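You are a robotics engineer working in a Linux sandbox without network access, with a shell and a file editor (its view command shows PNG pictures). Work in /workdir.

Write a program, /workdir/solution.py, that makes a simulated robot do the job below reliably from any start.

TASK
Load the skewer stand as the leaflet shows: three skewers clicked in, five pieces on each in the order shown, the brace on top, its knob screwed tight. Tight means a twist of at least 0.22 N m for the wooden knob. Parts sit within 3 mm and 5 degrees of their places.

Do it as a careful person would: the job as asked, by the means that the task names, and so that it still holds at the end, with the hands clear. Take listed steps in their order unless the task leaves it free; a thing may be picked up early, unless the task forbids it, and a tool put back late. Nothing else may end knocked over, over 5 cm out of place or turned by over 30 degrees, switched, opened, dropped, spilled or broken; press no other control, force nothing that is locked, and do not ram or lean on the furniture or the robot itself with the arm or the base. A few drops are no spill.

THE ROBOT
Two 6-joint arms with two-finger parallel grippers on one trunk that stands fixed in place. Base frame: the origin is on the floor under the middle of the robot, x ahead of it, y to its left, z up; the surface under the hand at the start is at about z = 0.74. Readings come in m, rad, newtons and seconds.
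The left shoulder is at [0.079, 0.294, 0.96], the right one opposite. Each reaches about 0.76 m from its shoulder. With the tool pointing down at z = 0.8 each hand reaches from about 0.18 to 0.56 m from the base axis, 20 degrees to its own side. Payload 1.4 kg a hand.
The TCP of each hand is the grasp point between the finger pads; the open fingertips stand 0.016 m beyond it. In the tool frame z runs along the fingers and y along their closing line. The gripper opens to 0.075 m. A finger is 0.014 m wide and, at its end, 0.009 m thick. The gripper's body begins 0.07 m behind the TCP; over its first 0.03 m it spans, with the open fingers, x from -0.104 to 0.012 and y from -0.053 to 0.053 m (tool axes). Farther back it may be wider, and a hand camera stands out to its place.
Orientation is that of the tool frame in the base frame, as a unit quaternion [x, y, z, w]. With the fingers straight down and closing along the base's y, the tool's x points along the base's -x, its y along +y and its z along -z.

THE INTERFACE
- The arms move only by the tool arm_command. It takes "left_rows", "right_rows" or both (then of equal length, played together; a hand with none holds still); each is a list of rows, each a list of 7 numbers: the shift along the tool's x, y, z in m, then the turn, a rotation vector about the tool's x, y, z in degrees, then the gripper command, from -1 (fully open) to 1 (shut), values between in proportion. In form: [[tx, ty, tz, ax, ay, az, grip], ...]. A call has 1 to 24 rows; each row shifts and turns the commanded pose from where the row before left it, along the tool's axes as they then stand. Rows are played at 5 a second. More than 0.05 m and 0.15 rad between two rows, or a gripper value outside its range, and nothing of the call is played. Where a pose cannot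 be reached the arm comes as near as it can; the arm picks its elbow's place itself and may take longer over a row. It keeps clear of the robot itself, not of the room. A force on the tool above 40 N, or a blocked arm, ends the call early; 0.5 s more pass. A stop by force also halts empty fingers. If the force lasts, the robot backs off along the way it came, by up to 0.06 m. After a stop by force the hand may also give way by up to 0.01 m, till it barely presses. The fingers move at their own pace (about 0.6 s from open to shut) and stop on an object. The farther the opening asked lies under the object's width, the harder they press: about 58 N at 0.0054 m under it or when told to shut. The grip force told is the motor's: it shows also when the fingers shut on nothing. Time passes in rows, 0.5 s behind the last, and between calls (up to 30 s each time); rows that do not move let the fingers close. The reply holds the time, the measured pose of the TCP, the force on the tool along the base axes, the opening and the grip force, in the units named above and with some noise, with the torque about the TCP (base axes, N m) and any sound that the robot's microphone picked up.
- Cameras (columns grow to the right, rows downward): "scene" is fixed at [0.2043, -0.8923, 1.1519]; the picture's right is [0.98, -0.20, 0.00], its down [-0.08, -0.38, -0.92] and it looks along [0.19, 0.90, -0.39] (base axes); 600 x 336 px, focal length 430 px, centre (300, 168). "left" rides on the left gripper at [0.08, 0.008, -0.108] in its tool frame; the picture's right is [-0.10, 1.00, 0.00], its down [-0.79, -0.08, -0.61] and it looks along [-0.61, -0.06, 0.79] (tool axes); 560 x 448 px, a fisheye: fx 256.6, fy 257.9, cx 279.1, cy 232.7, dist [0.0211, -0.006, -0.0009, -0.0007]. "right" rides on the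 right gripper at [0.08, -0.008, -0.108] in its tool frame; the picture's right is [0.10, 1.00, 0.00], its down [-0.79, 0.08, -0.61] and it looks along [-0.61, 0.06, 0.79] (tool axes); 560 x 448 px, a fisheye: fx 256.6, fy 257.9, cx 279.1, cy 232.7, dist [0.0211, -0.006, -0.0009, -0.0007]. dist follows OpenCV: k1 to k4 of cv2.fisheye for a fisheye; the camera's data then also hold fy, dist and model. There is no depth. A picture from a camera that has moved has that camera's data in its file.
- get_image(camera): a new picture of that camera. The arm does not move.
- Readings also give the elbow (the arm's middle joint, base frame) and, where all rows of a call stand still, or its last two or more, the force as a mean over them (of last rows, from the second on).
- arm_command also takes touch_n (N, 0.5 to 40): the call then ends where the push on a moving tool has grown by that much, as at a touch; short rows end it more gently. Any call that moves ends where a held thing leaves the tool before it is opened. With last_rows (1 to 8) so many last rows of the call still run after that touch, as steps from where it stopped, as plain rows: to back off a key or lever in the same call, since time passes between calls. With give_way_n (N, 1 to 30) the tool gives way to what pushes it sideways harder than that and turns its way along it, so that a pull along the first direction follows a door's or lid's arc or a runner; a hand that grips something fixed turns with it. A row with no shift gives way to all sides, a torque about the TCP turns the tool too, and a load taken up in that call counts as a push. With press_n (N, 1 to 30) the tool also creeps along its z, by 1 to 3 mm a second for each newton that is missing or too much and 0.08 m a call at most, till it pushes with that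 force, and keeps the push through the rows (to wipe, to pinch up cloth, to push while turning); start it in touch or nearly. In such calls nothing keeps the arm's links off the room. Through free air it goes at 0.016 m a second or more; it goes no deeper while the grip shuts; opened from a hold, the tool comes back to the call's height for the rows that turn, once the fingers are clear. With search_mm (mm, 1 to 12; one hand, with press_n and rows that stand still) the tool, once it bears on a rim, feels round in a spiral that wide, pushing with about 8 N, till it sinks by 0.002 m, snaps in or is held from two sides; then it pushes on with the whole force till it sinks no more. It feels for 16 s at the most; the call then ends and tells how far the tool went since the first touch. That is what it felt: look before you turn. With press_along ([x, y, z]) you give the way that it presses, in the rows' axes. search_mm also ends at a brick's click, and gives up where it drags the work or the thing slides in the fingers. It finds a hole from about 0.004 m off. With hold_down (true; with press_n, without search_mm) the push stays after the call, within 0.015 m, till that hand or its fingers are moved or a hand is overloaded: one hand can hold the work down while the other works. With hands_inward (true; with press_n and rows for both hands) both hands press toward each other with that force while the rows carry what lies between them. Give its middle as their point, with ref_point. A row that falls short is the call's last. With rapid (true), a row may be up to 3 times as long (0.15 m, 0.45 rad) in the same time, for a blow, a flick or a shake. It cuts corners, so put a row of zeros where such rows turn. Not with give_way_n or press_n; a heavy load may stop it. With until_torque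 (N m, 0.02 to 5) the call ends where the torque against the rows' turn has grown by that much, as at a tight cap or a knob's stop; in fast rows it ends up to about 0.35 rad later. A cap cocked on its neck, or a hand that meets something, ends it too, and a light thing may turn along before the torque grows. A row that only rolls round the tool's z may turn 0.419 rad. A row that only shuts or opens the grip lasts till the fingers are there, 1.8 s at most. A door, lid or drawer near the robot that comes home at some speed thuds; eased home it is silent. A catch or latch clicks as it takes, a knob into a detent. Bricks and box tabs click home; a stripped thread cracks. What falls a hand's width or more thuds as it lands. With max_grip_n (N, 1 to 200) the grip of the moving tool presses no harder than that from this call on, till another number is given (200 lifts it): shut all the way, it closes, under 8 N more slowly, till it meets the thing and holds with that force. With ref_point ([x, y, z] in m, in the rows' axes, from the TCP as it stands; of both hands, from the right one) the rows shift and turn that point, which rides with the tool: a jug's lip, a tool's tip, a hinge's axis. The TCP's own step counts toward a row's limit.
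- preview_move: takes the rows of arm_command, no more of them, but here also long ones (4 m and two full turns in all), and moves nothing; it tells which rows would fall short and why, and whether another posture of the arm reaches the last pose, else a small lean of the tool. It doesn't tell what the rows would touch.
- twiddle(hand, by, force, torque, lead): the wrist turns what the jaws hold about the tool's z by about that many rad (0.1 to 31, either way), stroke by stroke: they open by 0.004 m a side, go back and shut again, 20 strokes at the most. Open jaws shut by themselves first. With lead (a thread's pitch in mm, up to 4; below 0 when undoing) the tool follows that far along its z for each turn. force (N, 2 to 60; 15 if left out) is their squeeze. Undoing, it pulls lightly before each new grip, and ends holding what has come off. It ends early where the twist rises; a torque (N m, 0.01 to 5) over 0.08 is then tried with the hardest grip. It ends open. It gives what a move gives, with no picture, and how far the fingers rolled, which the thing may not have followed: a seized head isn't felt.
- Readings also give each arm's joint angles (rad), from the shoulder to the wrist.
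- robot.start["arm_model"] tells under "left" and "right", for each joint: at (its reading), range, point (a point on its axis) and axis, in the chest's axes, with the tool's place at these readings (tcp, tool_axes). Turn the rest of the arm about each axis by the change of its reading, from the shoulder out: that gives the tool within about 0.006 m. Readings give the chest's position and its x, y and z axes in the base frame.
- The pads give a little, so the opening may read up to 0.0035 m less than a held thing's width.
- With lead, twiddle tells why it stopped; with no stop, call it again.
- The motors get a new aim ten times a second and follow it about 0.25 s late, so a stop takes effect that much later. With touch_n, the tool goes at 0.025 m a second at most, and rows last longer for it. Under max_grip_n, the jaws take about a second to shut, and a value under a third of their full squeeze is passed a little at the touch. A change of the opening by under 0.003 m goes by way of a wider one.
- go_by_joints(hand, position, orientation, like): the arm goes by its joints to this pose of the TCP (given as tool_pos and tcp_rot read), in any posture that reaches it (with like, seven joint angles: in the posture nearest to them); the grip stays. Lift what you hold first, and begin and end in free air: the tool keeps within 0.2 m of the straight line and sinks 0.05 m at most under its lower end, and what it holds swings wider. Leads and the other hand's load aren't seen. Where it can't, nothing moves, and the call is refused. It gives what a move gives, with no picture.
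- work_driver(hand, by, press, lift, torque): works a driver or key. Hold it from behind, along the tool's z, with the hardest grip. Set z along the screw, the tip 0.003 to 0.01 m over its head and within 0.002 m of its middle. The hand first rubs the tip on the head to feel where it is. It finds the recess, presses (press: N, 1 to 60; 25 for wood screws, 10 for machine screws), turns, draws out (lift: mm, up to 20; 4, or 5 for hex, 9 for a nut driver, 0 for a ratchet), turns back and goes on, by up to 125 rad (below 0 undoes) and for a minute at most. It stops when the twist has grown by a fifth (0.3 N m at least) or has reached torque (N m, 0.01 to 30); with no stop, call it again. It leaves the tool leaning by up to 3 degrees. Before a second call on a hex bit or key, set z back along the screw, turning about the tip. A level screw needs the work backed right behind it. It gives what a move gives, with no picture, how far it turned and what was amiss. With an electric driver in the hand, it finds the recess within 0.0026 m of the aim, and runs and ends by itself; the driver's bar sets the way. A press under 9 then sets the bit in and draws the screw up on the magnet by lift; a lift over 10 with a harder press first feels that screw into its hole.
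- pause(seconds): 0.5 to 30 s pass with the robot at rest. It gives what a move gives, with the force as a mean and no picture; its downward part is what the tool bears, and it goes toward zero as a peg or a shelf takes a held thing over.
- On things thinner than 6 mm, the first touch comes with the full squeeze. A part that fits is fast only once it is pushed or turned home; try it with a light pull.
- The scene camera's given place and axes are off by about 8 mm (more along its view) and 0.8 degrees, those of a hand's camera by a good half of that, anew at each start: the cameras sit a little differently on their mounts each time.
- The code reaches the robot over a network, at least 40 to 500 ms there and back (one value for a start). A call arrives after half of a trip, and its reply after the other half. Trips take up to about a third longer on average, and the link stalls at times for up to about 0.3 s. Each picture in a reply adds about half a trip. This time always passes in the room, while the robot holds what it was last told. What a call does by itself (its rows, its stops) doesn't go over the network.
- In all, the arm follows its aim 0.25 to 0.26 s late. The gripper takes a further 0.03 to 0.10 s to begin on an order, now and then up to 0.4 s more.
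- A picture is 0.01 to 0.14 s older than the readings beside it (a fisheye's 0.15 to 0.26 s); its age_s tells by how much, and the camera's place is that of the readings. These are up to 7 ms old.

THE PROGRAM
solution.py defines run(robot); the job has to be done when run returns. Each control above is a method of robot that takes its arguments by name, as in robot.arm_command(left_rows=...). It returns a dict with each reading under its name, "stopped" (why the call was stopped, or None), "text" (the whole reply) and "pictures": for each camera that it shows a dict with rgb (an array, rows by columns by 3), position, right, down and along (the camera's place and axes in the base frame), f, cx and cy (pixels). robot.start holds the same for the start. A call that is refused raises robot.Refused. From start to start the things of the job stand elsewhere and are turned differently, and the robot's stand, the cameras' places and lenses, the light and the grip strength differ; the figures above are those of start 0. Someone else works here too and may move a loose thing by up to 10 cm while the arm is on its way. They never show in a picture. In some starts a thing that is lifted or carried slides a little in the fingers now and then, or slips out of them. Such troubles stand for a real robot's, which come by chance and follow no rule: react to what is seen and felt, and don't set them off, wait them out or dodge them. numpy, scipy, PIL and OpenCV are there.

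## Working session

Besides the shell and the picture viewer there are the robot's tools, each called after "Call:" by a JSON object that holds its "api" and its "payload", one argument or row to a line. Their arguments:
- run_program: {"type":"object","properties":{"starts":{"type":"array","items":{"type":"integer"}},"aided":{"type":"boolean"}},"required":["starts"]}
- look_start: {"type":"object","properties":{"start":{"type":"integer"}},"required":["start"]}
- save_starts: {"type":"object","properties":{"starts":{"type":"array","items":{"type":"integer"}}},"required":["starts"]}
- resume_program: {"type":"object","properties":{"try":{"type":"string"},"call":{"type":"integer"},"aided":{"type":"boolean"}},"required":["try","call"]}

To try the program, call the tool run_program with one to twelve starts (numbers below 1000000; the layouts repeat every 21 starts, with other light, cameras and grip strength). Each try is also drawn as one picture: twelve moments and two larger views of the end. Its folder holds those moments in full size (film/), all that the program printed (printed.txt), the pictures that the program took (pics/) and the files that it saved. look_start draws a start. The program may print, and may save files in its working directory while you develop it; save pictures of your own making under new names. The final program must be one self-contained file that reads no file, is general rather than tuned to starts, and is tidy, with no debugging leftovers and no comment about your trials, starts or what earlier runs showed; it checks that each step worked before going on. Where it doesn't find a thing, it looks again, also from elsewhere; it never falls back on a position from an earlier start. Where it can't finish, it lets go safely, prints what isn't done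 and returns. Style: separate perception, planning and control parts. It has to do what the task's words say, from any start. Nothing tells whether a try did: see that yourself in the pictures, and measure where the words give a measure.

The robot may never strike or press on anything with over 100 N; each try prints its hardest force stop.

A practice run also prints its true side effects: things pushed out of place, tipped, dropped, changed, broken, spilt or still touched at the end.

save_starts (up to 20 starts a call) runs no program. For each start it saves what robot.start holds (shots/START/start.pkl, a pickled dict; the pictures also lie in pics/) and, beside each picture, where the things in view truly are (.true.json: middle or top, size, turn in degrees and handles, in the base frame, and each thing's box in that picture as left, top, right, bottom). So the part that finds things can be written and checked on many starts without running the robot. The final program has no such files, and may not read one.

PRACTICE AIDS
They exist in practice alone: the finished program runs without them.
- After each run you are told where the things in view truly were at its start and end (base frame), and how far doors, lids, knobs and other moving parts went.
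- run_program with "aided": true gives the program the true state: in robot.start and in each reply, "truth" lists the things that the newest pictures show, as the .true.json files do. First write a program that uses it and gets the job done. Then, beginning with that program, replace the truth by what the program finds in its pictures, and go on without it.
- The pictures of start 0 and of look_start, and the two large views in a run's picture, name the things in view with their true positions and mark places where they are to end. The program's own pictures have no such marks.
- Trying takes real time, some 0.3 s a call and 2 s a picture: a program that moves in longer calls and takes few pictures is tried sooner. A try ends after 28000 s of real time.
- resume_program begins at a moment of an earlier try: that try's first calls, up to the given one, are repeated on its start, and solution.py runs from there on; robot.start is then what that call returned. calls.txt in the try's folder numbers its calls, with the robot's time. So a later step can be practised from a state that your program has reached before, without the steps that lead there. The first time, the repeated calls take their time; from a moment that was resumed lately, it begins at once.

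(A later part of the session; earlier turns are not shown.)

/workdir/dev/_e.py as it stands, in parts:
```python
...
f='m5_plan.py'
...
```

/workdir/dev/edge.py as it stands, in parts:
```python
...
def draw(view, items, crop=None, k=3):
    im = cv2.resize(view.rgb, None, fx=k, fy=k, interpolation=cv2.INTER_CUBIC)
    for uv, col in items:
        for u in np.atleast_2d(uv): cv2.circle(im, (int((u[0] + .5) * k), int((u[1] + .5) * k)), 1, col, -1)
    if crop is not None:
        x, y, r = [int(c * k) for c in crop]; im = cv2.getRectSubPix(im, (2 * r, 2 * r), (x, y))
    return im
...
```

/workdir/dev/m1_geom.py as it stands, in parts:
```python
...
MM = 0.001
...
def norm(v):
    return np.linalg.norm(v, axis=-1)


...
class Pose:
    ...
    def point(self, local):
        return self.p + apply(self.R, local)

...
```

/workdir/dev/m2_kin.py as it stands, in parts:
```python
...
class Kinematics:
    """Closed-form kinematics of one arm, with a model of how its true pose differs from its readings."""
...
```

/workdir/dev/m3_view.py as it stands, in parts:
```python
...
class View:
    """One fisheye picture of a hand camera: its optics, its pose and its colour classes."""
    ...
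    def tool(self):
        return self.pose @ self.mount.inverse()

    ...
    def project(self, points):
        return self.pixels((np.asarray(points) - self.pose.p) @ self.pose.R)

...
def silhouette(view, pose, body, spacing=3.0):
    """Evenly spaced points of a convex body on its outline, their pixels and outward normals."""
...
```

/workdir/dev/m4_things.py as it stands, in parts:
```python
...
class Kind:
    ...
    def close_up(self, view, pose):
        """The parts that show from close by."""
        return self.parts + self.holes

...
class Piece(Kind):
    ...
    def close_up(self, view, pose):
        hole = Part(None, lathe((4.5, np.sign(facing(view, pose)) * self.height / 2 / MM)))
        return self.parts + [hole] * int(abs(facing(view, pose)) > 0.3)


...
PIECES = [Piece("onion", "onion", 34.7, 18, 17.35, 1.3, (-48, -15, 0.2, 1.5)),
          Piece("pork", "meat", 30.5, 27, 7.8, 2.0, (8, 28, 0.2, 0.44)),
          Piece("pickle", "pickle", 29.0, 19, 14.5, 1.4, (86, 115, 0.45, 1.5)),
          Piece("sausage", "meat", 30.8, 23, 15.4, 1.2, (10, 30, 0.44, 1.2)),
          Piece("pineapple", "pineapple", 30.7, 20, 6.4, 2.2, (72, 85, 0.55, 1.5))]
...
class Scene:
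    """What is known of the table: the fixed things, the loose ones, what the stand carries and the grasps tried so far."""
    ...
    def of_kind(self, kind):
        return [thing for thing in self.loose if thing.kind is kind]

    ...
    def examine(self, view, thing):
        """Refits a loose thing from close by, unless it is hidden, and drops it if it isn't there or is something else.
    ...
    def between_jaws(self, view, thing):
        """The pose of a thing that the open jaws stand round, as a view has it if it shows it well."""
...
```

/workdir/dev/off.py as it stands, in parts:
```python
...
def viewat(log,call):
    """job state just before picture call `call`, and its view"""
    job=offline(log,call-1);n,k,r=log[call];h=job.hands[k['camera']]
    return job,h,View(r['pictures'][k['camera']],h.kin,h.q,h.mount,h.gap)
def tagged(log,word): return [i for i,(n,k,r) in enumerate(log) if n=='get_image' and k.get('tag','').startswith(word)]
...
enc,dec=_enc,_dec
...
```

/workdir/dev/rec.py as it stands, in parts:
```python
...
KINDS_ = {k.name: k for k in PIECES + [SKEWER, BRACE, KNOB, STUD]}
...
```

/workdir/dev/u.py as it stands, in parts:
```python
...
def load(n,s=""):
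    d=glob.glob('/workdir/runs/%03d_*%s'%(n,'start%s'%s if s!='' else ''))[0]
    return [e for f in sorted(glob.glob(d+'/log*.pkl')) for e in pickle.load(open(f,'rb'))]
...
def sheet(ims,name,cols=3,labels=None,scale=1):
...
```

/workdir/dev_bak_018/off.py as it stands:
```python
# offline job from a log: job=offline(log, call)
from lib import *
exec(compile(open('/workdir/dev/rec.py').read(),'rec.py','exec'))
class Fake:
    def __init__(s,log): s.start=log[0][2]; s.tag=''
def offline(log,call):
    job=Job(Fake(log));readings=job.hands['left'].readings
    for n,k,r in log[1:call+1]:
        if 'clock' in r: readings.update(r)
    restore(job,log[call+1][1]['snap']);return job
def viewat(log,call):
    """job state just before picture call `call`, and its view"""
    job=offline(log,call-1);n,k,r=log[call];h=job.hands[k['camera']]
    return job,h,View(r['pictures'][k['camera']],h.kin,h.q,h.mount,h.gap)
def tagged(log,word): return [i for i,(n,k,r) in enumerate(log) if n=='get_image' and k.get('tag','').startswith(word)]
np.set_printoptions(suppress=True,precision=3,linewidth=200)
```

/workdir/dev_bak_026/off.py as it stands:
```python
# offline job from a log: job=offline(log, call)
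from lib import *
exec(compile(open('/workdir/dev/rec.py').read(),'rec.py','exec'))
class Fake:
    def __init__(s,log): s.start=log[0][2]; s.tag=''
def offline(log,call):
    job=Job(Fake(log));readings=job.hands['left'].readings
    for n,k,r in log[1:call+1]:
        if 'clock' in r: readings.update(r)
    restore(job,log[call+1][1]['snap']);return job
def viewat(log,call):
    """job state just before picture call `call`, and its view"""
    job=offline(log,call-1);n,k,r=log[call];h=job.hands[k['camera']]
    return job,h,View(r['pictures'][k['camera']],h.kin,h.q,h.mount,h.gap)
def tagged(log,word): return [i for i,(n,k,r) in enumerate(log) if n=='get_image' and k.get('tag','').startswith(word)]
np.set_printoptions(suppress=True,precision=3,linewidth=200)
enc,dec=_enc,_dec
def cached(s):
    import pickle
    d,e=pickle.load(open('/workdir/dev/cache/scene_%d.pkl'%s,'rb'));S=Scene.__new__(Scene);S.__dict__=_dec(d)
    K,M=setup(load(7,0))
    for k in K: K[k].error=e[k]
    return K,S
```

```bash
cd /workdir/dev; cat m6_arm.py; sed -n 1,140p m2_kin.py
```

```text
# ======================================================================================
# Control
# ======================================================================================

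class Arm:
    """Drives one arm along joint paths, making up for the friction in its joints.

    The joints' commanded angles can't be read: aim is an estimate of them, and doubt its variance.
    """

    DEAD_BAND = np.array([5, 11, 11, 7, 7, 6]) * 1e-3
    WIDEST = 0.075

    def __init__(self, robot, side, readings):
        self.robot, self.side, self.readings = robot, side, readings
        self.kin = Kinematics(readings["arm_model"][side], np.array(readings["chest position"], float))
        self.aim, self.doubt = self.q, np.full(6, 0.005 ** 2)
        self.opening = self.WIDEST
        self.heard = ""

    def read(self, name):
        return np.array(self.readings[f"{self.side}_{name}"], float)

    @property
    def q(self):
        return self.read("joint angles")[self.kin.joints]

    @property
    def gap(self):
        return float(self.read("finger_gap"))

    def send(self, steps, **options):
        """Plays steps (shift and turn in the tool's axes) with the present opening; returns why it was stopped, or None."""
        grip, rows = float(np.clip(1 - 2 * self.opening / self.WIDEST, -1, 1)), []
        for shift, spin in np.reshape(steps, (-1, 2, 3)):
            count = 1 + int(max(norm(shift) / 0.049, norm(spin) / 0.148))
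            rows += [[*map(float, np.r_[turn(-spin * i / count) @ shift, spin / DEG] / count), grip] for i in range(count)]
        for first in range(0, len(rows), 24):
            reply = self.robot.arm_command(**{self.side + "_rows": rows[first:first + 24]}, **options)
            self.readings.update(reply)
            self.heard += " ".join(line for line in reply["text"].splitlines() if line.startswith("heard"))
            for line in reply["text"].splitlines():  #DEV
                if not line.startswith(('left_', 'right_', 'chest', 'left j', 'right j', 'clock', 'stops so far', 'taken')): print('    >', self.robot.n, line[:110])  #DEV
            if reply["stopped"] or "out of reach" in reply["text"]:
                return reply["stopped"] or "out of reach"
        return None

    def jaws(self, opening, **options):
        self.opening = opening
        self.send(np.zeros(6), **options)

    def relax(self):
        """Stops pushing."""
        self.follow(self.q[None], touching=True)

    def paced(self, path, stride):
        """The path cut into rows of at most stride, with a gentle start and end."""
        dense = np.vstack([np.linspace(a, b, 20, endpoint=False) for a, b in zip(path, path[1:])] + [path[-1]])
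        tool = self.kin.forward(dense)
        swing = norm(turn_vector(np.swapaxes(tool.R[:-1], 1, 2) @ tool.R[1:]))
        bend = abs(np.diff(dense[:, 2])) / np.interp(self.kin.stretch(dense[1:]), [0, 0.25, 1], [0.16, 0.07, 0.025])
        cost = np.r_[0, np.cumsum(np.max([norm(np.diff(tool.p, axis=0)) / stride, swing / 0.12, bend], 0) + 1e-9)]
        count = int(np.ceil(cost[-1] + 1.2)) if cost[-1] > 0.3 else 1
        pace = np.ones(count)
        pace[0], pace[-1] = 0.5, 0.3
        at = np.cumsum(pace) / pace.sum() * cost[-1]
        return np.stack([np.interp(at, cost, joint) for joint in dense.T], 1)

    def follow(self, goals, touching=False, **options):
        """Takes the joint readings through goals, one a row; returns why it was stopped, or None.

        A joint moves only once its aim leads it by the dead band, so the aims run ahead of the goals.
        A stretched arm strays, so it is checked after fewer rows. A stop leaves the aim at the tool.
        """
        rows = 6 if self.kin.stretch(goals).max() > 0.25 else 22
        for part in np.array_split(goals, -(-len(goals) // rows)):
            at, aims, run = self.q, [self.aim], np.zeros(6)
            lead, short = self.aim - at, abs(part[-1] - at) < 0.02
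            for goal in part:
                step = (goal - at) * (abs(goal - at) > 1e-3)
                at, run = at + step, step + run * (np.sign(step) * run >= 0)
                lead = np.sign(run) * np.maximum(0.9 * self.DEAD_BAND, np.sign(run) * lead * short)
                aims.append(at + lead)
            aimed = self.kin.forward(np.array(aims + aims[-1:]))
            steps = aimed[:-1].inverse() @ aimed[1:]
            stopped = self.send(np.hstack([steps.p, turn_vector(steps.R)]), **options)
            if stopped:
                self.aim, self.doubt = self.q, np.full(6, 0.01 ** 2)
                return stopped
            self.aim = aims[-1]
            if not touching:
                self.correct_aim(lead, abs(run) > 0.03)
        return None

    def correct_aim(self, lead, moved):
        """In free air, a joint that has moved trails its aim by the dead band, and none by much more."""
        surprise = (self.q + lead - self.aim) * moved
        self.doubt = np.maximum(self.doubt + 0.001 ** 2, surprise ** 2 - 0.007 ** 2)
        gain = self.doubt / (self.doubt + 0.004 ** 2) * moved
        limit = 1.3 * self.DEAD_BAND + 0.006
        self.aim, self.doubt = np.clip(self.aim + gain * surprise, self.q - limit, self.q + limit), self.doubt * (1 - gain)


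class Hand(Arm):
    """An arm with its camera and its load (a thing with its pose in the tool frame), moved in terms of true poses."""

    def __init__(self, robot, side, readings):
        super().__init__(robot, side, readings)
        tool = Pose(self.read("tool_pos"), Rotation.from_quat(self.read("tcp_rot")).as_matrix())
        self.mount = tool.inverse() @ camera_pose(readings["pictures"][side])
        self.load, self.retries = None, 0

    @property
    def tool(self):
        return self.kin.true_pose(self.q)

    @property
    def foot(self):
        """Where the lowest point on the load's axis is."""
        return self.foot_at(self.q)

    def foot_at(self, q):
        return (self.kin.true_pose(q) @ self.load.pose).point(self.load.kind.foot)

    def grips(self, kind):
        return max(kind.width - 5 * MM, 0.4 * kind.width) < self.gap < kind.opening - 8 * MM

    def look(self):
        picture = self.robot.get_image(camera=self.side)["pictures"][self.side]
        return View(picture, self.kin, self.q, self.mount, self.gap)

    def past_the_load(self, view):
        """The view without what the jaws hold."""
        parts = self.load.kind.parts if self.load else []
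        return view.without([(view.tool @ self.load.pose).points(1.05 * part.body) for part in parts])

    def spheres(self):
        if self.load is None:
            return hand_spheres(max(self.gap, self.opening))
        return np.vstack([hand_spheres(self.gap), carried_spheres(self.load.kind, self.load.pose)])

    def through(self, postures, stride=0.04):
        legs = zip([self.q, *postures], postures)
        return self.follow(np.vstack([self.paced(np.array(leg), stride) for leg in legs]))

    def line(self, goal, stride=0.015, **options):
        """Moves the tool straight toward goal, as far as it reaches; returns why it was stopped, or None."""
        fractions = np.linspace(0, 1, 2 + int(norm(goal.p - self.tool.p) / 0.01))[1:]
        path, room = self.kin.readings_for(self.tool.toward(goal, fractions))
        path = path[np.minimum.accumulate(room) > 0.01]
        return self.follow(self.paced(np.vstack([self.q, path]), stride), **options) if len(path) else "out of reach"

    def spin(self, tool, centre, angle, sink=0.0, stride=0.02, **options):
        """Takes the tool from the pose tool round the vertical through centre, sinking by sink on the way."""
        share = np.linspace(0, 1, 3 + int(abs(angle) / 0.15))
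        poses = Pose(centre - np.outer(share * sink, UP), about(2, share * angle)) @ tool.shifted(-centre)
        path, room = self.kin.readings_for(poses)
        path = path[np.minimum.accumulate(room) > 0.01]
        return self.follow(self.paced(path, stride), **options) if len(path) > 1 else "out of reach"

    def nudge(self, point, axes, shift, twist=0.0):
        """Shifts a point of the tool by a little along two axes and twists it, with the wrist alone, which is the most exact."""
        probes = self.kin.true_pose(self.q + np.vstack([np.zeros(6), np.eye(6)[3:] * 1e-4]))
        moved = np.c_[probes.point(point) @ axes[:, :2], turn_vector(probes.R @ probes.R[0].T) @ axes[:, 2]]
        weights = np.array([1, 1, 0.064 if twist else 0.002])
        step = np.linalg.lstsq((moved[1:] - moved[0]).T * 1e4 * weights[:, None], np.r_[shift, twist] * weights, rcond=None)[0]
        self.follow(np.array([self.q + np.r_[0, 0, 0, step / max(1, abs(step).max() / 0.1)]]))

    def short_of(self, grasp):
        """How far the jaws have yet to go to grasp, in its axes."""
        return (grasp.point(ANCHOR) - self.tool.point(ANCHOR)) @ grasp.R

    def centre(self, grasp):
        """Sets the jaws on the line along which they come in to grasp."""
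        for tolerance in (1.5 * MM, 2 * MM, 2.5 * MM):
            if norm(self.short_of(grasp)[:2]) > tolerance:
                self.nudge(ANCHOR, grasp.R, self.short_of(grasp)[:2])

    def close_in(self, grasp):
        """Takes the jaws to grasp, without turning them, or till they touch something."""
        self.line(self.tool.shifted(grasp.R @ self.short_of(grasp)), touch_n=12)

    def dipped(self, height):
        """The posture with the load's foot at height. Where the shoulder alone takes it nearly straight there,
        the other joints are left as they are, since every joint that moves adds to the error."""
        drop, way = self.foot[2] - height, self.foot_at(self.q + np.eye(6)[1] * 0.02) - self.foot
        if norm(way[:2]) < 0.35 * abs(way[2]):
            return self.q - np.eye(6)[1] * 0.02 * drop / way[2]
        return self.kin.readings_for(self.tool.shifted(-drop * UP))[0]

    def dip(self, height, **options):
        return self.follow(np.linspace(self.q, self.dipped(height), 4)[1:], **options)

    def aim_at(self, mouth, tolerance, yaw=None):
        """Sets the load, a little above mouth, so that a dip takes its foot there, turned to yaw if that matters."""
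        for _ in range(6):
            if not 2.5 * MM < self.foot[2] - mouth[2] < 16 * MM:
                self.dip(mouth[2] + 7 * MM)
            miss = (mouth - self.foot_at(self.dipped(mouth[2])))[:2]
            twist = 0.0 if yaw is None else wrap(yaw - bearing((self.tool @ self.load.pose).R[:, 0]), self.load.kind.symmetry)
            print('      aim', miss / MM, 'twist %.1f height %.1f' % (twist / DEG, (self.foot[2] - mouth[2]) / MM))  #DEV
            if norm(miss) < tolerance and abs(twist) < 0.7 * DEG:
                break
            self.nudge(self.load.pose.point(self.load.kind.foot), np.eye(3), miss, twist)

    def lower(self, mouth, depth, force):
        """Lowers the load's foot to depth below mouth, or till it meets the force; returns how deep it got."""
        self.line(self.tool.shifted(mouth - depth * UP - self.foot), touching=True, touch_n=force)
        print('    lowered %.1f of %.1f' % ((mouth[2] - self.foot[2]) / MM, depth / MM), 'off', (self.foot - mouth)[:2] / MM, 'F', self.read('contact_force'), 'gap %.1f' % (self.gap / MM))  #DEV
        return mouth[2] - self.foot[2]

    def wind_up(self, centre, torque):
        """Twists what the jaws hold clockwise by small steps; returns the torque that it bears, up to about torque."""
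        resting = self.read("moment")[2]
        for _ in range(12):
            self.spin(self.tool, centre, -0.017, touching=True)
            print('      twist %.2f' % (self.read("moment")[2] - resting), self.read("moment"), 'az %.1f' % (bearing(self.tool.R[:, 1]) / DEG))  #DEV
            if min(self.read("moment")[2], self.read("moment")[2] - resting) > torque:
                break
        return min(self.read("moment")[2], self.read("moment")[2] - resting)
# ======================================================================================
# Arm kinematics
# ======================================================================================

class Kinematics:
    """Closed-form kinematics of one arm, with a model of how its true pose differs from its readings."""

    JOINT_AXES = (2, 1, 1, 1, 0, 2)
    SQUARE = np.array([0, 0, np.pi / 2, np.pi / 2, np.pi / 2, 0])
    ERROR_SPREAD = np.r_[np.array([1.5, 1.5, 1.5, 2.5, 2.5, 4.0, 0.3, 0.3, 0.8]) * DEG, [10 * MM] * 3]

    def __init__(self, model, chest):
        self.joints = [i for i, axis in enumerate(model["axis"]) if any(axis)]
        at, limits, points, axes = (np.array(model[k], float)[self.joints]
                                    for k in ("at", "range", "point", "axis"))
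        self.low, self.high = limits.T
        self.start = Pose(model["tcp"] + chest, nearest_rotation(np.transpose(model["tool_axes"])))
        carried, hinge, self.sign = Pose(np.zeros(3)), [], np.ones(6)
        for i in range(6):
            hinge.append(carried.point(points[i] + chest))
            self.sign[i] = np.sign(apply(carried.R, axes[i])[self.JOINT_AXES[i]])
            R = turn(unit(axes[i]) * (self.SQUARE[i] - at[i]))
            carried = carried @ Pose((np.eye(3) - R) @ (points[i] + chest), R)
        tool = carried @ self.start
        wrist = np.array([hinge[5][0], hinge[5][1], hinge[4][2]])
        self.base = hinge[0]
        self.links = np.diff([*hinge[:4], wrist], axis=0) * [1, 0, 1]
        self.flange = Pose(tool.p - wrist, tool.R)
        self.error = np.zeros(len(self.ERROR_SPREAD))

    def _plane(self, q):
        """Joint turns, and shoulder, elbow, forearm's end and wrist in the arm's upright plane."""
        t = (q - self.SQUARE) * self.sign
        pitch = np.concatenate([0 * t[..., :1], np.cumsum(t[..., 1:4], -1)], -1)
        return t, pitch[..., 3], np.cumsum(apply(about(1, pitch), self.links), -2)

    @staticmethod
    def stretch(q):
        """From 0 for a well bent elbow to 1 for one so straight that the arm no longer follows its commands closely."""
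        return ramp(q[..., 2], 0.95, 0.55)

    def forward(self, q):
        t, pitch, corners = self._plane(q)
        swing = about(2, t[..., 0])
        R = swing @ about(1, pitch) @ about(0, t[..., 4]) @ about(2, t[..., 5])
        return Pose(self.base + apply(swing, corners[..., 3, :]), R) @ self.flange

    def forearm(self, q):
        """Points along the forearm and the wrist."""
        t, _, corners = self._plane(q)
        blend = np.array([[0, 0.5, 0.5, 0], [0, 0.25, 0.75, 0], [0, 0, 1, 0], [0, 0, 0, 1]])
        return Pose(self.base + self.error[9:], about(2, t[..., 0])).points(blend @ corners)

    def inverse(self, tool):
        """Joint angles for tool poses, and how far inside its limits each posture is (below 0: out of reach)."""
        wrist = tool @ self.flange.inverse()
        swing = bearing(wrist.p - self.base)
        M = about(2, -swing) @ wrist.R
        pitch = np.arctan2(M[..., 0, 2], M[..., 2, 2])
        side = -np.arcsin(np.clip(M[..., 1, 2], -1, 1))
        roll = np.arctan2(M[..., 1, 0], M[..., 1, 1])
        d = apply(about(2, -swing), wrist.p - self.base) - self.links[0] - apply(about(1, pitch), self.links[3])
        upper, fore, span = norm(self.links[1]), norm(self.links[2]), norm(d)
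        bend = np.arccos(np.clip((span ** 2 - upper ** 2 - fore ** 2) / (2 * upper * fore), -1, 1))
        rest = np.arctan2(self.links[1:3, 0], self.links[1:3, 2])
        shoulder = (np.arctan2(d[..., 0], d[..., 2]) - rest[0]
                    - np.arctan2(fore * np.sin(bend), upper + fore * np.cos(bend)))
        elbow = bend - rest[1] + rest[0]
        t = np.stack([swing, shoulder, elbow, pitch - shoulder - elbow, side, roll], -1)
        q = self.SQUARE + wrap(t) * self.sign
        room = np.minimum(q - self.low, self.high - q).min(-1)
        return q, np.minimum(room, 8 * (upper + fore - span))

    def body_gap(self, q):
        """How far the gripper and its camera are from where the robot halts them for the sake of its own body."""
        centres = self.forward(q).points([[-0.034, 0, -0.046], [-0.05, 0, -0.056], [0.072, 0, -0.122]])
        outside = centres[..., ::2] - [0.165, 0.86]
        from_stand = norm(np.maximum(outside, 0)) + np.minimum(outside.max(-1), 0) - [0.069, 0.069, 0.022]
        return np.minimum(from_stand.min(-1), norm((centres[..., 2, :] - self.base)[..., :2]) - 0.085)

    def play(self, q, error=None):
        """True joint angles minus readings: fixed offsets, and sag under the arm's own weight."""
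        error = self.error if error is None else error
        _, pitch, corners = self._plane(q)
        out = corners[..., 0]
        hand = out[..., 3] - 0.08 * np.sin(pitch)
        centres = np.stack([(out[..., 0] + out[..., 1]) / 2, (out[..., 1] + out[..., 2]) / 2, hand], -1)
        weights = np.triu([[14.0, 10.0, 15.0]] * 3)
        torque = ((centres[..., None, :] - out[..., :3, None]) * weights).sum(-1) - [7.0, 5.5, 0.8]
        sag = np.zeros(np.shape(q))
        sag[..., 1:4] = torque * error[6:9] * self.sign[1:4]
        return error[:6] + sag

    def true_pose(self, q, error=None):
        error = self.error if error is None else error
        return self.forward(q + self.play(q, error)).shifted(error[9:])

    def readings_for(self, tool):
        """The readings at which the tool truly has the given poses, and the room left to the limits."""
        q, room = self.inverse(tool.shifted(-self.error[9:]))
        q = q - self.play(q - self.play(q))
        return q, np.min([room + 0.05 * (room > 0), self.inverse(self.forward(q))[1], 0.035 + 14 * self.body_gap(q)], 0)
```

```bash
cd /workdir; for s in 503 504 505 506 508 511; do echo "=== $s"; awk '/^\[/{buf=""} {buf=buf"\n"$0} /^Setback/{print buf; buf=""}' runs/047_start$s/printed.txt | grep -vE "^ +(stand|aim|in hand|miss|new|ways [^[])" | cut -c1-150 | grep -v '^$' | head -70; done
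```

```text
=== 503
[124 213s] onion left [201.42 227.17 755.43] to [391.76 -59.57 840.5 ] cost 2.24 tilt 14 hold -40
    ways ['22: 0.63', '6: 0.68']
    examine [ 0.79  0.63 -1.03] tilt 22 agree 0.63
    at [ 1.25 -1.27 -5.1 ] [-0.65  1.24 -1.18] agree 0.72
    short [-3.51 -0.7   7.01] [1.7 0.3 5.8]
    at [ 0.61 -0.34 -1.82] [ 0.01 -0.19  1.93] agree 0.70
    short [-6.5  -1.48  7.9 ] [ 1.9 -1.3 11.2]
Setback with the onion: the jaws don't get round it
[149 248s] onion left [202.21 227.8  754.4 ] to [391.76 -59.57 840.5 ] cost 2.39 tilt 8 hold -30
    ways ['26: 0.67', '27: 0.61', '15: 0.74', '88: 0.60']
    examine [3.17 0.23 0.64] tilt 26 agree 0.67
Setback with the onion: it lies otherwise than it seemed
[151 250s] onion left [205.38 228.02 755.04] to [391.76 -59.57 840.5 ] cost 3.95 tilt 15 hold -40
    ways ['24: 0.67', '11: 0.77']
    examine [-2.81  0.61 -3.24] tilt 11 agree 0.77
Setback with the onion: it lies otherwise than it seemed
[153 256s] onion left [202.57 228.63 751.8 ] to [344.02  84.02 759.  ] cost 4.76 tilt 1 hold -10
    > 154 left hand out of reach, approached as far as the arm can: row 5 (row 5: the arm would meet the robot's body; s
Setback with the onion: out of reach
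[154 264s] onion left [202.57 228.63 751.8 ] to [309.02 154.02 759.  ] cost 4.77 tilt 14 hold -20
    > 155 left hand out of reach, approached as far as the arm can: row 1 (row 1: the arm would meet the robot's body; s
Setback with the onion: out of reach
[155 272s] onion left [202.57 228.63 751.8 ] to [309.02 154.02 759.  ] cost 4.86 tilt 10 hold -20
    ways ['16: 0.74', '16: 0.77', '13: 0.78', '85: 0.50']
    examine [ 1.09 -2.43  1.17] tilt 16 agree 0.74
    at [0. 0. 0.] [0. 0. 0.] agree 0.00
    short [-1.15 -0.58  3.24] [ 0.3 -1.5  5.6]
    gap 34.4 held [-0.35 -0.47  2.85]
    > 167 stopped in row 6 (left hand): the force on the tool changed by as much as was asked; the commanded pose now li
    set down [ 5.64 -5.1  18.68]
Setback with the onion: out of reach
[251 451s] pickle left [414.14 142.89 760.03] to [ 296.17 -115.71  840.  ] cost 0.66 tilt 25 hold 25
    gone pickle [414.14 142.89 760.03]
Setback with the pickle: it isn't where it was
[276 495s] pickle left [260.55 238.35 760.99] to [ 296.17 -115.71  840.  ] cost 0.74 tilt 25 hold 25
    ways ['2: 0.92', '2: 0.93', '3: 0.93', '84: 0.59']
    examine [ 12.62 -11.37  -1.49] tilt 2 agree 0.92
Setback with the pickle: it lies otherwise than it seemed
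[296 529s] pickle right [184.97   9.54 748.9 ] to [ 392.58 -170.42  840.  ] cost 1.60 tilt 20 hold -20
    ways ['1: 0.76', '2: 0.75', '3: 0.75', '87: 0.52']
    examine [3.49 4.48 0.6 ] tilt 1 agree 0.76
    at [ 0.14  2.14 -1.43] [ 0.77 -3.81 -0.39] agree 0.69
    short [1.36 2.82 8.85] [ 3.  -1.1  7.1]
    at [ 0.97 -0.32 -0.52] [ 0.06  0.96 -0.67] agree 0.32
    short [ 3.19 -4.46  8.46] [ 3.5 -0.1  6.1]
Setback with the pickle: the jaws don't get round it
[377 667s] sausage right [466.21  23.7  755.4 ] to [ 392.58 -170.42  850.  ] cost 3.46 tilt 48 hold -40
    ways ['88: 0.78', '94: 0.84', '29: 0.64', '3: 0.58']
    examine [-1.38  0.31  0.41] tilt 88 agree 0.78
Setback with the sausage: it lies otherwise than it seemed
=== 504
[130 196s] onion left [264.03 313.4  748.46] to [ 295.76 -116.82  840.5 ] cost 1.54 tilt 25 hold 25
    gone onion [264.03 313.4  748.46]
Setback with the onion: it isn't where it was
[132 200s] onion left [215.55 346.83 746.81] to [ 295.76 -116.82  840.5 ] cost 2.00 tilt 10 hold -10
    ways ['6: 0.41', '2: 0.54', '1: 0.54', '85: 0.55']
    examine [-7.31 13.35  2.19] tilt 1 agree 0.54
Setback with the onion: it lies otherwise than it seemed
[134 206s] onion left [208.24 360.18 749.  ] to [ 295.76 -116.82  840.5 ] cost 2.15 tilt 10 hold -10
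    ways ['10: 0.68', '12: 0.73', '9: 0.60', '86: 0.66']
    examine [ 1.65  1.88 -0.  ] tilt 10 agree 0.68
    at [ 5.37  3.34 -4.95] [ 1.45 -0.23 -0.3 ] agree 0.62
    short [-4.45 -1.4  10.49] [ 1.2  0.9 10.4]
    > 144 stopped in row 3 (left hand): the force on the tool changed by as much as was asked; the commanded pose now li
    at [0. 0. 0.] [0. 0. 0.] agree 0.00
    short [-1.46 -0.56 11.96] [-0.6  0.1 -0.6]
Setback with the onion: the jaws don't get round it
[146 220s] onion left [209.89 362.06 749.  ] to [ 295.76 -116.82  840.5 ] cost 3.25 tilt 10 hold -10
    ways ['8: 0.64', '10: 0.64', '4: 0.59', '86: 0.56']
    examine [ 0.36 -4.64  0.  ] tilt 8 agree 0.64
    at [ 3.72  1.7  -3.56] [-0.86  0.8  -0.79] agree 0.56
    short [-6.24  0.92  6.96] [0.7 1.1 4. ]
    > 157 left hand out of reach, approached as far as the arm can: row 1 (row 1: the arm would meet the robot's body; s
    > 158 left hand out of reach, approached as far as the arm can: row 1 (row 1: the arm would meet the robot's body; s
    > 161 stopped in row 4 (left hand): the force on the tool changed by as much as was asked; the commanded pose now li
    at [ 2.31 -0.5  -2.7 ] [ 1.53 -0.88 -2.78] agree 0.56
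    short [-6.04 -2.29  9.94] [-0.7  0.6  2. ]
Setback with the onion: the jaws don't get round it
[163 239s] onion left [210.25 357.43 749.  ] to [ 295.76 -116.82  840.5 ] cost 4.25 tilt 10 hold -10
    ways ['12: 0.72', '3: 0.75', '14: 0.63', '85: 0.60']
    examine [ 0.51 -0.3  -0.  ] tilt 12 agree 0.72
    at [ 4.27 -0.16 -3.07] [-1.49  0.51 -1.37] agree 0.53
    short [-6.43  1.16  6.46] [ 0.3 -0.1  7.5]
    > 173 left hand out of reach, approached as far as the arm can: row 1 (row 1: the arm would meet the robot's body; s
    > 174 left hand out of reach, approached as far as the arm can: row 1 (row 1: the arm would meet the robot's body; s
    > 175 left hand out of reach, approached as far as the arm can: row 1 (row 1: the arm would meet the robot's body; s
    > 178 stopped in row 4 (left hand): the force on the tool changed by as much as was asked; the commanded pose now li
    at [ 1.17 -0.58 -2.64] [ 0.88 -1.1  -0.06] agree 0.58
    short [-4.95  1.14 10.47] [0.4 0.5 0. ]
Setback with the onion: the jaws don't get round it
[180 257s] onion left [210.76 357.13 749.  ] to [309.02  84.02 759.  ] cost 1.56 tilt 20 hold -20
    ways ['5: 0.77', '4: 0.80']
    examine [-2.33 -1.03  0.  ] tilt 5 agree 0.77
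    at [ 4.17 -1.17 -5.81] [-3.41 -3.62 -0.55] agree 0.65
    short [-6.9   0.83  8.65] [ 2.3 -1.7  8.1]
    > 195 stopped in row 3 (left hand): the force on the tool changed by as much as was asked; the commanded pose now li
    at [ 6.71 -1.12 -2.83] [-3.72 -2.26 -0.86] agree 0.58
    short [-12.29   4.98  11.83] [ 0.7 -0.8 -0.6]
Setback with the onion: the jaws don't get round it
[197 284s] onion left [208.43 356.1  749.  ] to [309.02  84.02 759.  ] cost 1.65 tilt 20 hold -20
    ways ['7: 0.75', '7: 0.79', '11: 0.72', '84: 0.48']
    examine [ 0.23 -0.67 -0.  ] tilt 7 agree 0.75
    at [ 4.06 -1.27 -6.41] [-3.31 -5.11 -0.22] agree 0.60
    short [-8.12  1.98  8.99] [ 1.7 -2.9  6.6]
    > 214 stopped in row 3 (left hand): the force on the tool changed by as much as was asked; the commanded pose now li
    at [ 2.31 -0.97 -3.74] [-0.56 -3.11 -1.15] agree 0.57
    short [-8.62  3.   13.18] [-0.3 -1.5 -0.4]
Setback with the onion: the jaws don't get round it
[216 312s] onion left [208.66 355.43 749.  ] to [274.02 154.02 759.  ] cost 1.81 tilt 30 hold -30
    ways ['2: 0.70', '4: 0.75']
    examine [ -1.87   1.76 -10.35] tilt 2 agree 0.70
Setback with the onion: it lies otherwise than it seemed
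[235 355s] onion right [309.02  84.02 759.  ] to [ 295.76 -116.82  840.5 ] cost 1.12 tilt 10 hold 10
    > 236 the left forearm leant on something, up to 8 N
    ways ['4: 0.91', '4: 0.91', '5: 0.91', '79: 0.67']
    examine [6.66 5.34 0.  ] tilt 4 agree 0.91
    at [ 0.09  0.93 -1.49] [ 2.49 -0.71  0.98] agree 0.82
    short [-2.13  1.    0.76] [-0.4 -0.8  0.3]
    gap 34.4 held [0.92 1.35 0.08]
Setback with the onion: the stand doesn't show as it should
=== 505
[129 196s] onion left [229.37 272.67 749.59] to [392.68 -65.99 840.5 ] cost 2.55 tilt 20 hold -20
    ways ['5: 0.74', '5: 0.76', '5: 0.72', '89: 0.65']
    examine [-1.91  5.58 -0.59] tilt 5 agree 0.74
    at [ 2.3   2.73 -7.74] [ 5.5  -2.78 -0.34] agree 0.65
    short [-5.9  -0.96 10.24] [-0.6  3.1  6.5]
    > 141 stopped in row 2 (left hand): the force on the tool passed its limit at 40 N (the readings are from after the 
    at [0. 0. 0.] [0. 0. 0.] agree 0.00
    short [ 1.47  1.56 12.33] [0.5 1.2 2.7]
Setback with the onion: the jaws don't get round it
[143 215s] onion left [227.46 278.25 749.  ] to [392.68 -65.99 840.5 ] cost 2.21 tilt 20 hold -20
    ways ['4: 0.77', '2: 0.77', '6: 0.76', '85: 0.63']
    examine [  0.36  -0.93 -10.06] tilt 4 agree 0.77
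Setback with the onion: it lies otherwise than it seemed
[307 469s] pickle left [313.88 295.14 749.09] to [ 296.61 -121.29  840.  ] cost 0.74 tilt 25 hold 25
    ways ['2: 0.83', '2: 0.83', '2: 0.84', '87: 0.59']
    examine [0.47 2.46 0.41] tilt 2 agree 0.83
    at [-0.96 -0.54  2.27] [-0.54  0.62  1.02] agree 0.73
    short [-1.18 -1.69 -1.42] [-1.3  0.5  0.2]
    gap 28.4 held [-1.34 -1.32 -1.38]
    > 316 heard: thud
    > 316 stopped in row 15 (left hand): the held thing left the tool; the commanded pose is now the measured one
Setback with the pickle: it slipped out of the jaws
[490 762s] brace right [ 310.31 -396.53  764.71] to [ 360.43 -121.05  895.5 ] cost 0.07 tilt 9 hold 10
    ways ['1: 0.73']
    examine [1.88 0.44 0.23] tilt 1 agree 0.73
    at [ 1.22  0.41 -0.12] [ 0.61 -1.82 -0.02] agree 0.67
    short [-0.96 -1.49  0.02] [-0.5 -0.2  0.9]
    gap 28.9 held [-1.59 -1.05  0.11]
    > 499 stopped in row 7 (right hand): the held thing left the tool; the commanded pose is now the measured one
Setback with the brace: it slipped out of the jaws
=== 506
[199 313s] pork right [634.46 -42.74 753.32] to [ 501.2  -136.32  836.  ] cost 3.58 tilt 44 hold 44
    ways ['1: 0.79', '1: 0.79', '0: 0.81', '88: 0.54']
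    examine [-2.07  0.36  0.18] tilt 1 agree 0.79
Setback with the pork: it lies otherwise than it seemed
[393 660s] pineapple left [310.93 259.52 750.7 ] to [406.53 -78.64 871.5 ] cost 1.77 tilt 25 hold 25
    ways ['3: 0.83', '3: 0.82', '3: 0.81', '84: 0.78']
    examine [-2.08  1.57 -0.7 ] tilt 3 agree 0.83
    > 396 left hand out of reach, approached as far as the arm can: row 3 (row 3: the arm would meet the robot's body; s
Setback with the pineapple: out of reach
[396 667s] pineapple left [308.85 261.09 750.  ] to [406.53 -78.64 871.5 ] cost 2.05 tilt 25 hold 25
    ways ['4: 0.78', '3: 0.78', '3: 0.78', '81: 0.78']
    examine [ 1.33 -0.62 -0.  ] tilt 4 agree 0.78
    > 399 left hand out of reach, approached as far as the arm can: row 2 (row 2: the arm would meet the robot's body; s
Setback with the pineapple: out of reach
=== 508
[192 335s] pork right [621.04 -37.71 753.12] to [ 488.68 -170.58  836.  ] cost 3.08 tilt 38 hold 38
    ways ['5: 0.72', '7: 0.72', '6: 0.73', '86: 0.70']
    examine [ 4.72 -1.06  0.38] tilt 5 agree 0.72
    at [0.05 0.35 0.86] [-1.71 -0.19 -0.55] agree 0.79
    short [-1.51  0.25 -1.2 ] [-1.9 -1.2  0.4]
    at [-1.41 -0.42 -0.66] [ 0.39 -0.65  2.79] agree 0.65
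    short [18.91 -6.79 10.01] [-2.3 -2.3  0.1]
Setback with the pork: the jaws don't get round it
[215 374s] pork right [625.76 -38.77 753.5 ] to [ 488.68 -170.58  836.  ] cost 2.89 tilt 44 hold 44
    ways ['8: 0.45', '3: 0.59', '90: 0.63', '32: 0.51']
    examine [-4.22  3.86  1.82] tilt 90 agree 0.63
Setback with the pork: it lies otherwise than it seemed
[219 381s] pork right [621.54 -34.92 755.32] to [ 346.93 -438.07  763.5 ] cost 6.11 tilt 51 hold -40
    ways ['81: 0.59', '2: 0.79', '88: 0.77', '1: 0.71']
    examine [-2.64  8.26 -1.82] tilt 2 agree 0.79
Setback with the pork: it lies otherwise than it seemed
=== 511
[137 212s] onion right [262.7   59.03 749.14] to [ 469.93 -174.61  840.5 ] cost 1.98 tilt 10 hold -10
    ways ['5: 0.69', '13: 0.78']
    examine [ 4.48  4.65 -9.66] tilt 13 agree 0.78
Setback with the onion: it lies otherwise than it seemed
Setback with the onion: there is no way to take it
[166 260s] onion right [262.34  59.16 749.2 ] to [ 469.22 -174.66  840.5 ] cost 2.04 tilt 10 hold -10
    ways ['5: 0.68', '5: 0.67']
    examine [ 1.5   2.48 -0.2 ] tilt 5 agree 0.68
    at [ 5.59  3.25 -5.29] [-0.38 -0.9   0.44] agree 0.63
    short [-4.99  2.03  9.93] [ 1.  -1.   4.9]
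    at [ 1.88  0.1  -2.3 ] [-0.52 -1.84  0.3 ] agree 0.59
    short [-1.29  0.35 12.42] [-0.2 -1.5  6.3]
Setback with the onion: the jaws don't get round it
[176 291s] onion right [263.84  61.64 749.  ] to [ 469.22 -174.66  840.5 ] cost 3.63 tilt 20 hold -20
    ways ['3: 0.85', '3: 0.85']
    examine [2.29 0.35 0.  ] tilt 3 agree 0.85
    at [ 1.31  0.97 -6.5 ] [ 1.85 -2.45  0.03] agree 0.71
    short [-3.21  1.12 11.9 ] [ 1.5 -0.7  5.5]
    at [ 1.3  1.8 -0.2] [ 2.46 -2.28  0.48] agree 0.65
    short [ 1.52 -1.34 10.17] [ 1.7 -0.3  5. ]
Setback with the onion: the jaws don't get round it
```

```bash
cd /workdir/dev; cat > _a.py <<'E'
from off import *
ims=[];lab=[]
for run,s,calls in [(47,504,[134,138,182,190]),(47,505,[130,136]),(47,511,[138,168,170,178,181]),(47,503,[130])]:
    log=load(run,s);P=[i for i,(n,k,r) in enumerate(log) if n=='get_image']
    for c in calls:
        c=min(i for i in P if i>=c)
        job,h,v=viewat(log,c)
        t=min(job.scene.of_kind(PIECES[0]),key=lambda t:norm(t.pose.p-v.tool.p))
        if log[c][1]['tag'].startswith('hover'): p=job.scene.examine(v,t)
        else: p=job.scene.between_jaws(v,t)
        items=[(silhouette(v,p,part.body)[1],(0,255,255)) for part in t.kind.close_up(v,p)]
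        ims.append(draw(v,items,crop=(*v.project(p.p),70),k=3));lab.append('%d %d %s z%.0f'%(s,c,log[c][1]['tag'],p.p[2]/MM))
sheet(ims,'a',4,lab)
E
python _a.py
```

```text
    ways ['6: 0.41', '2: 0.54', '1: 0.54', '85: 0.55']
    examine [-7.312 13.354  2.188] tilt 1 agree 0.54
    at [-1.184 -1.498 -2.928] [-0.298  0.421 -0.05 ] agree 0.61
    ways ['5: 0.77', '4: 0.80']
    examine [-2.333 -1.026  0.   ] tilt 5 agree 0.77
    at [ 5.603  1.126 -5.999] [-0.897  0.154  1.174] agree 0.60
    ways ['5: 0.74', '5: 0.76', '5: 0.72', '89: 0.65']
    examine [-1.91   5.581 -0.588] tilt 5 agree 0.74
    at [  1.344   0.727 -10.31 ] [-0.756 -0.866 -0.231] agree 0.59
    ways ['5: 0.69', '13: 0.78']
    examine [ 4.482  4.653 -9.659] tilt 13 agree 0.78
    ways ['5: 0.68', '5: 0.67']
    examine [ 1.498  2.477 -0.196] tilt 5 agree 0.68
    at [0.223 1.047 0.068] [-1.494  0.632 -0.772] agree 0.67
    ways ['3: 0.85', '3: 0.85']
    examine [2.294 0.351 0.   ] tilt 3 agree 0.85
    at [ 0.617  0.616 -9.615] [ 0.008 -2.909  1.021] agree 0.68
    at [ 1.252 -1.068 -9.141] [ 0.201 -0.59   0.05 ] agree 0.67
```

View /workdir/v/a.png

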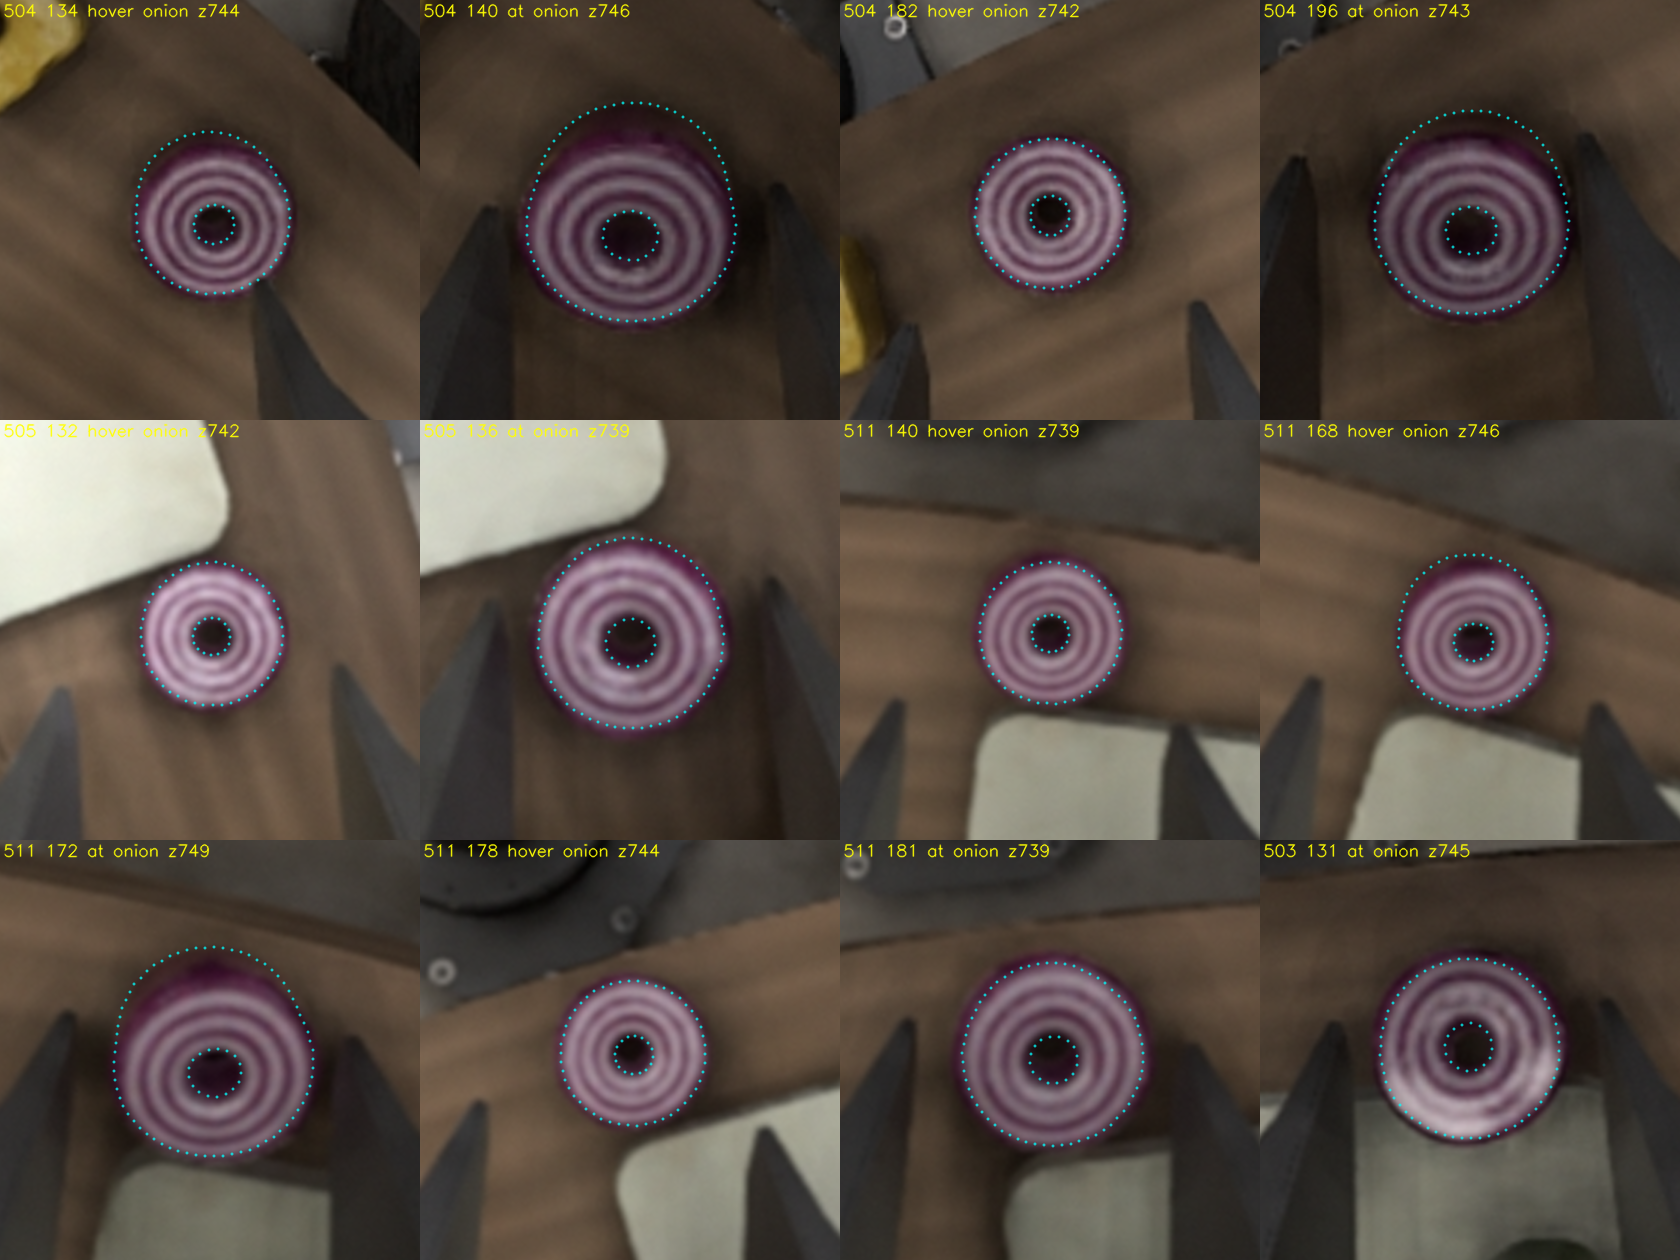

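```bash
cd /workdir/dev; cat > t94.py <<'E'
# collect hover views (small cache) of pieces and knob
from off import *
import sys,glob,re,gc
out=[]
for run in (37,41,47):
  for d in sorted(glob.glob('/workdir/runs/%03d_*'%run)):
    s=int(d.split('start')[1])
    if not glob.glob(d+'/log*.pkl'): continue
    log=load(run,s)
    for c in tagged(log,'hover'):
        name=log[c][1]['tag'].split()[1]
        if name in ('skewer','stud','brace'): continue
        # following 'at' picture
        nxt=[i for i in range(c+1,min(c+12,len(log))) if log[i][0]=='get_image']
        at=nxt[0] if nxt and log[nxt[0]][1]['tag'].startswith('at') else None
        def small(i):
            n,k,r=log[i];p=dict(r['pictures'][k['camera']]);p['rgb']=cv2.imencode('.png',np.asarray(p['rgb'],np.uint8))[1];return (k['camera'],p,k['snap'])
        out.append(dict(run=run,start=s,call=c,kind=name,hover=small(c),at=at and small(at),model=log[0][2]['arm_model'],chest=log[0][2]['chest position']))
    del log;gc.collect()
pickle.dump(out,open('cache/hovers.pkl','wb'));print(len(out))
E
python t94.py; ls -la cache/hovers.pkl
cat > hov.py <<'E'
from off import *
import io,contextlib
H=pickle.load(open('/workdir/dev/cache/hovers.pkl','rb'))
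def opened(e,which='hover'):
    side,p,snap=e[which];p=dict(p);p['rgb']=cv2.imdecode(p['rgb'],1)
    kin=Kinematics(e['model'][side],np.array(e['chest']));h=dec(snap['hands'][side]);kin.error=h['error']
    S=Scene.__new__(Scene);S.__dict__={'tried':[],**dec(snap['scene'])}
    v=View(p,kin,h['q'],h['mount'],h['gap'])
    ts=S.of_kind(KINDS_[e['kind']])
    return S,v,min(ts,key=lambda t:norm(t.pose.p-v.tool.point([0,0,0.05 if which=='hover' else 0]))) if ts else None
def quiet(f,*a,**k):
    with contextlib.redirect_stdout(io.StringIO()): return f(*a,**k)
E
```

```text
467
-rw-r--r-- 1 agent agent 282540501 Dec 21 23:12 cache/hovers.pkl
```

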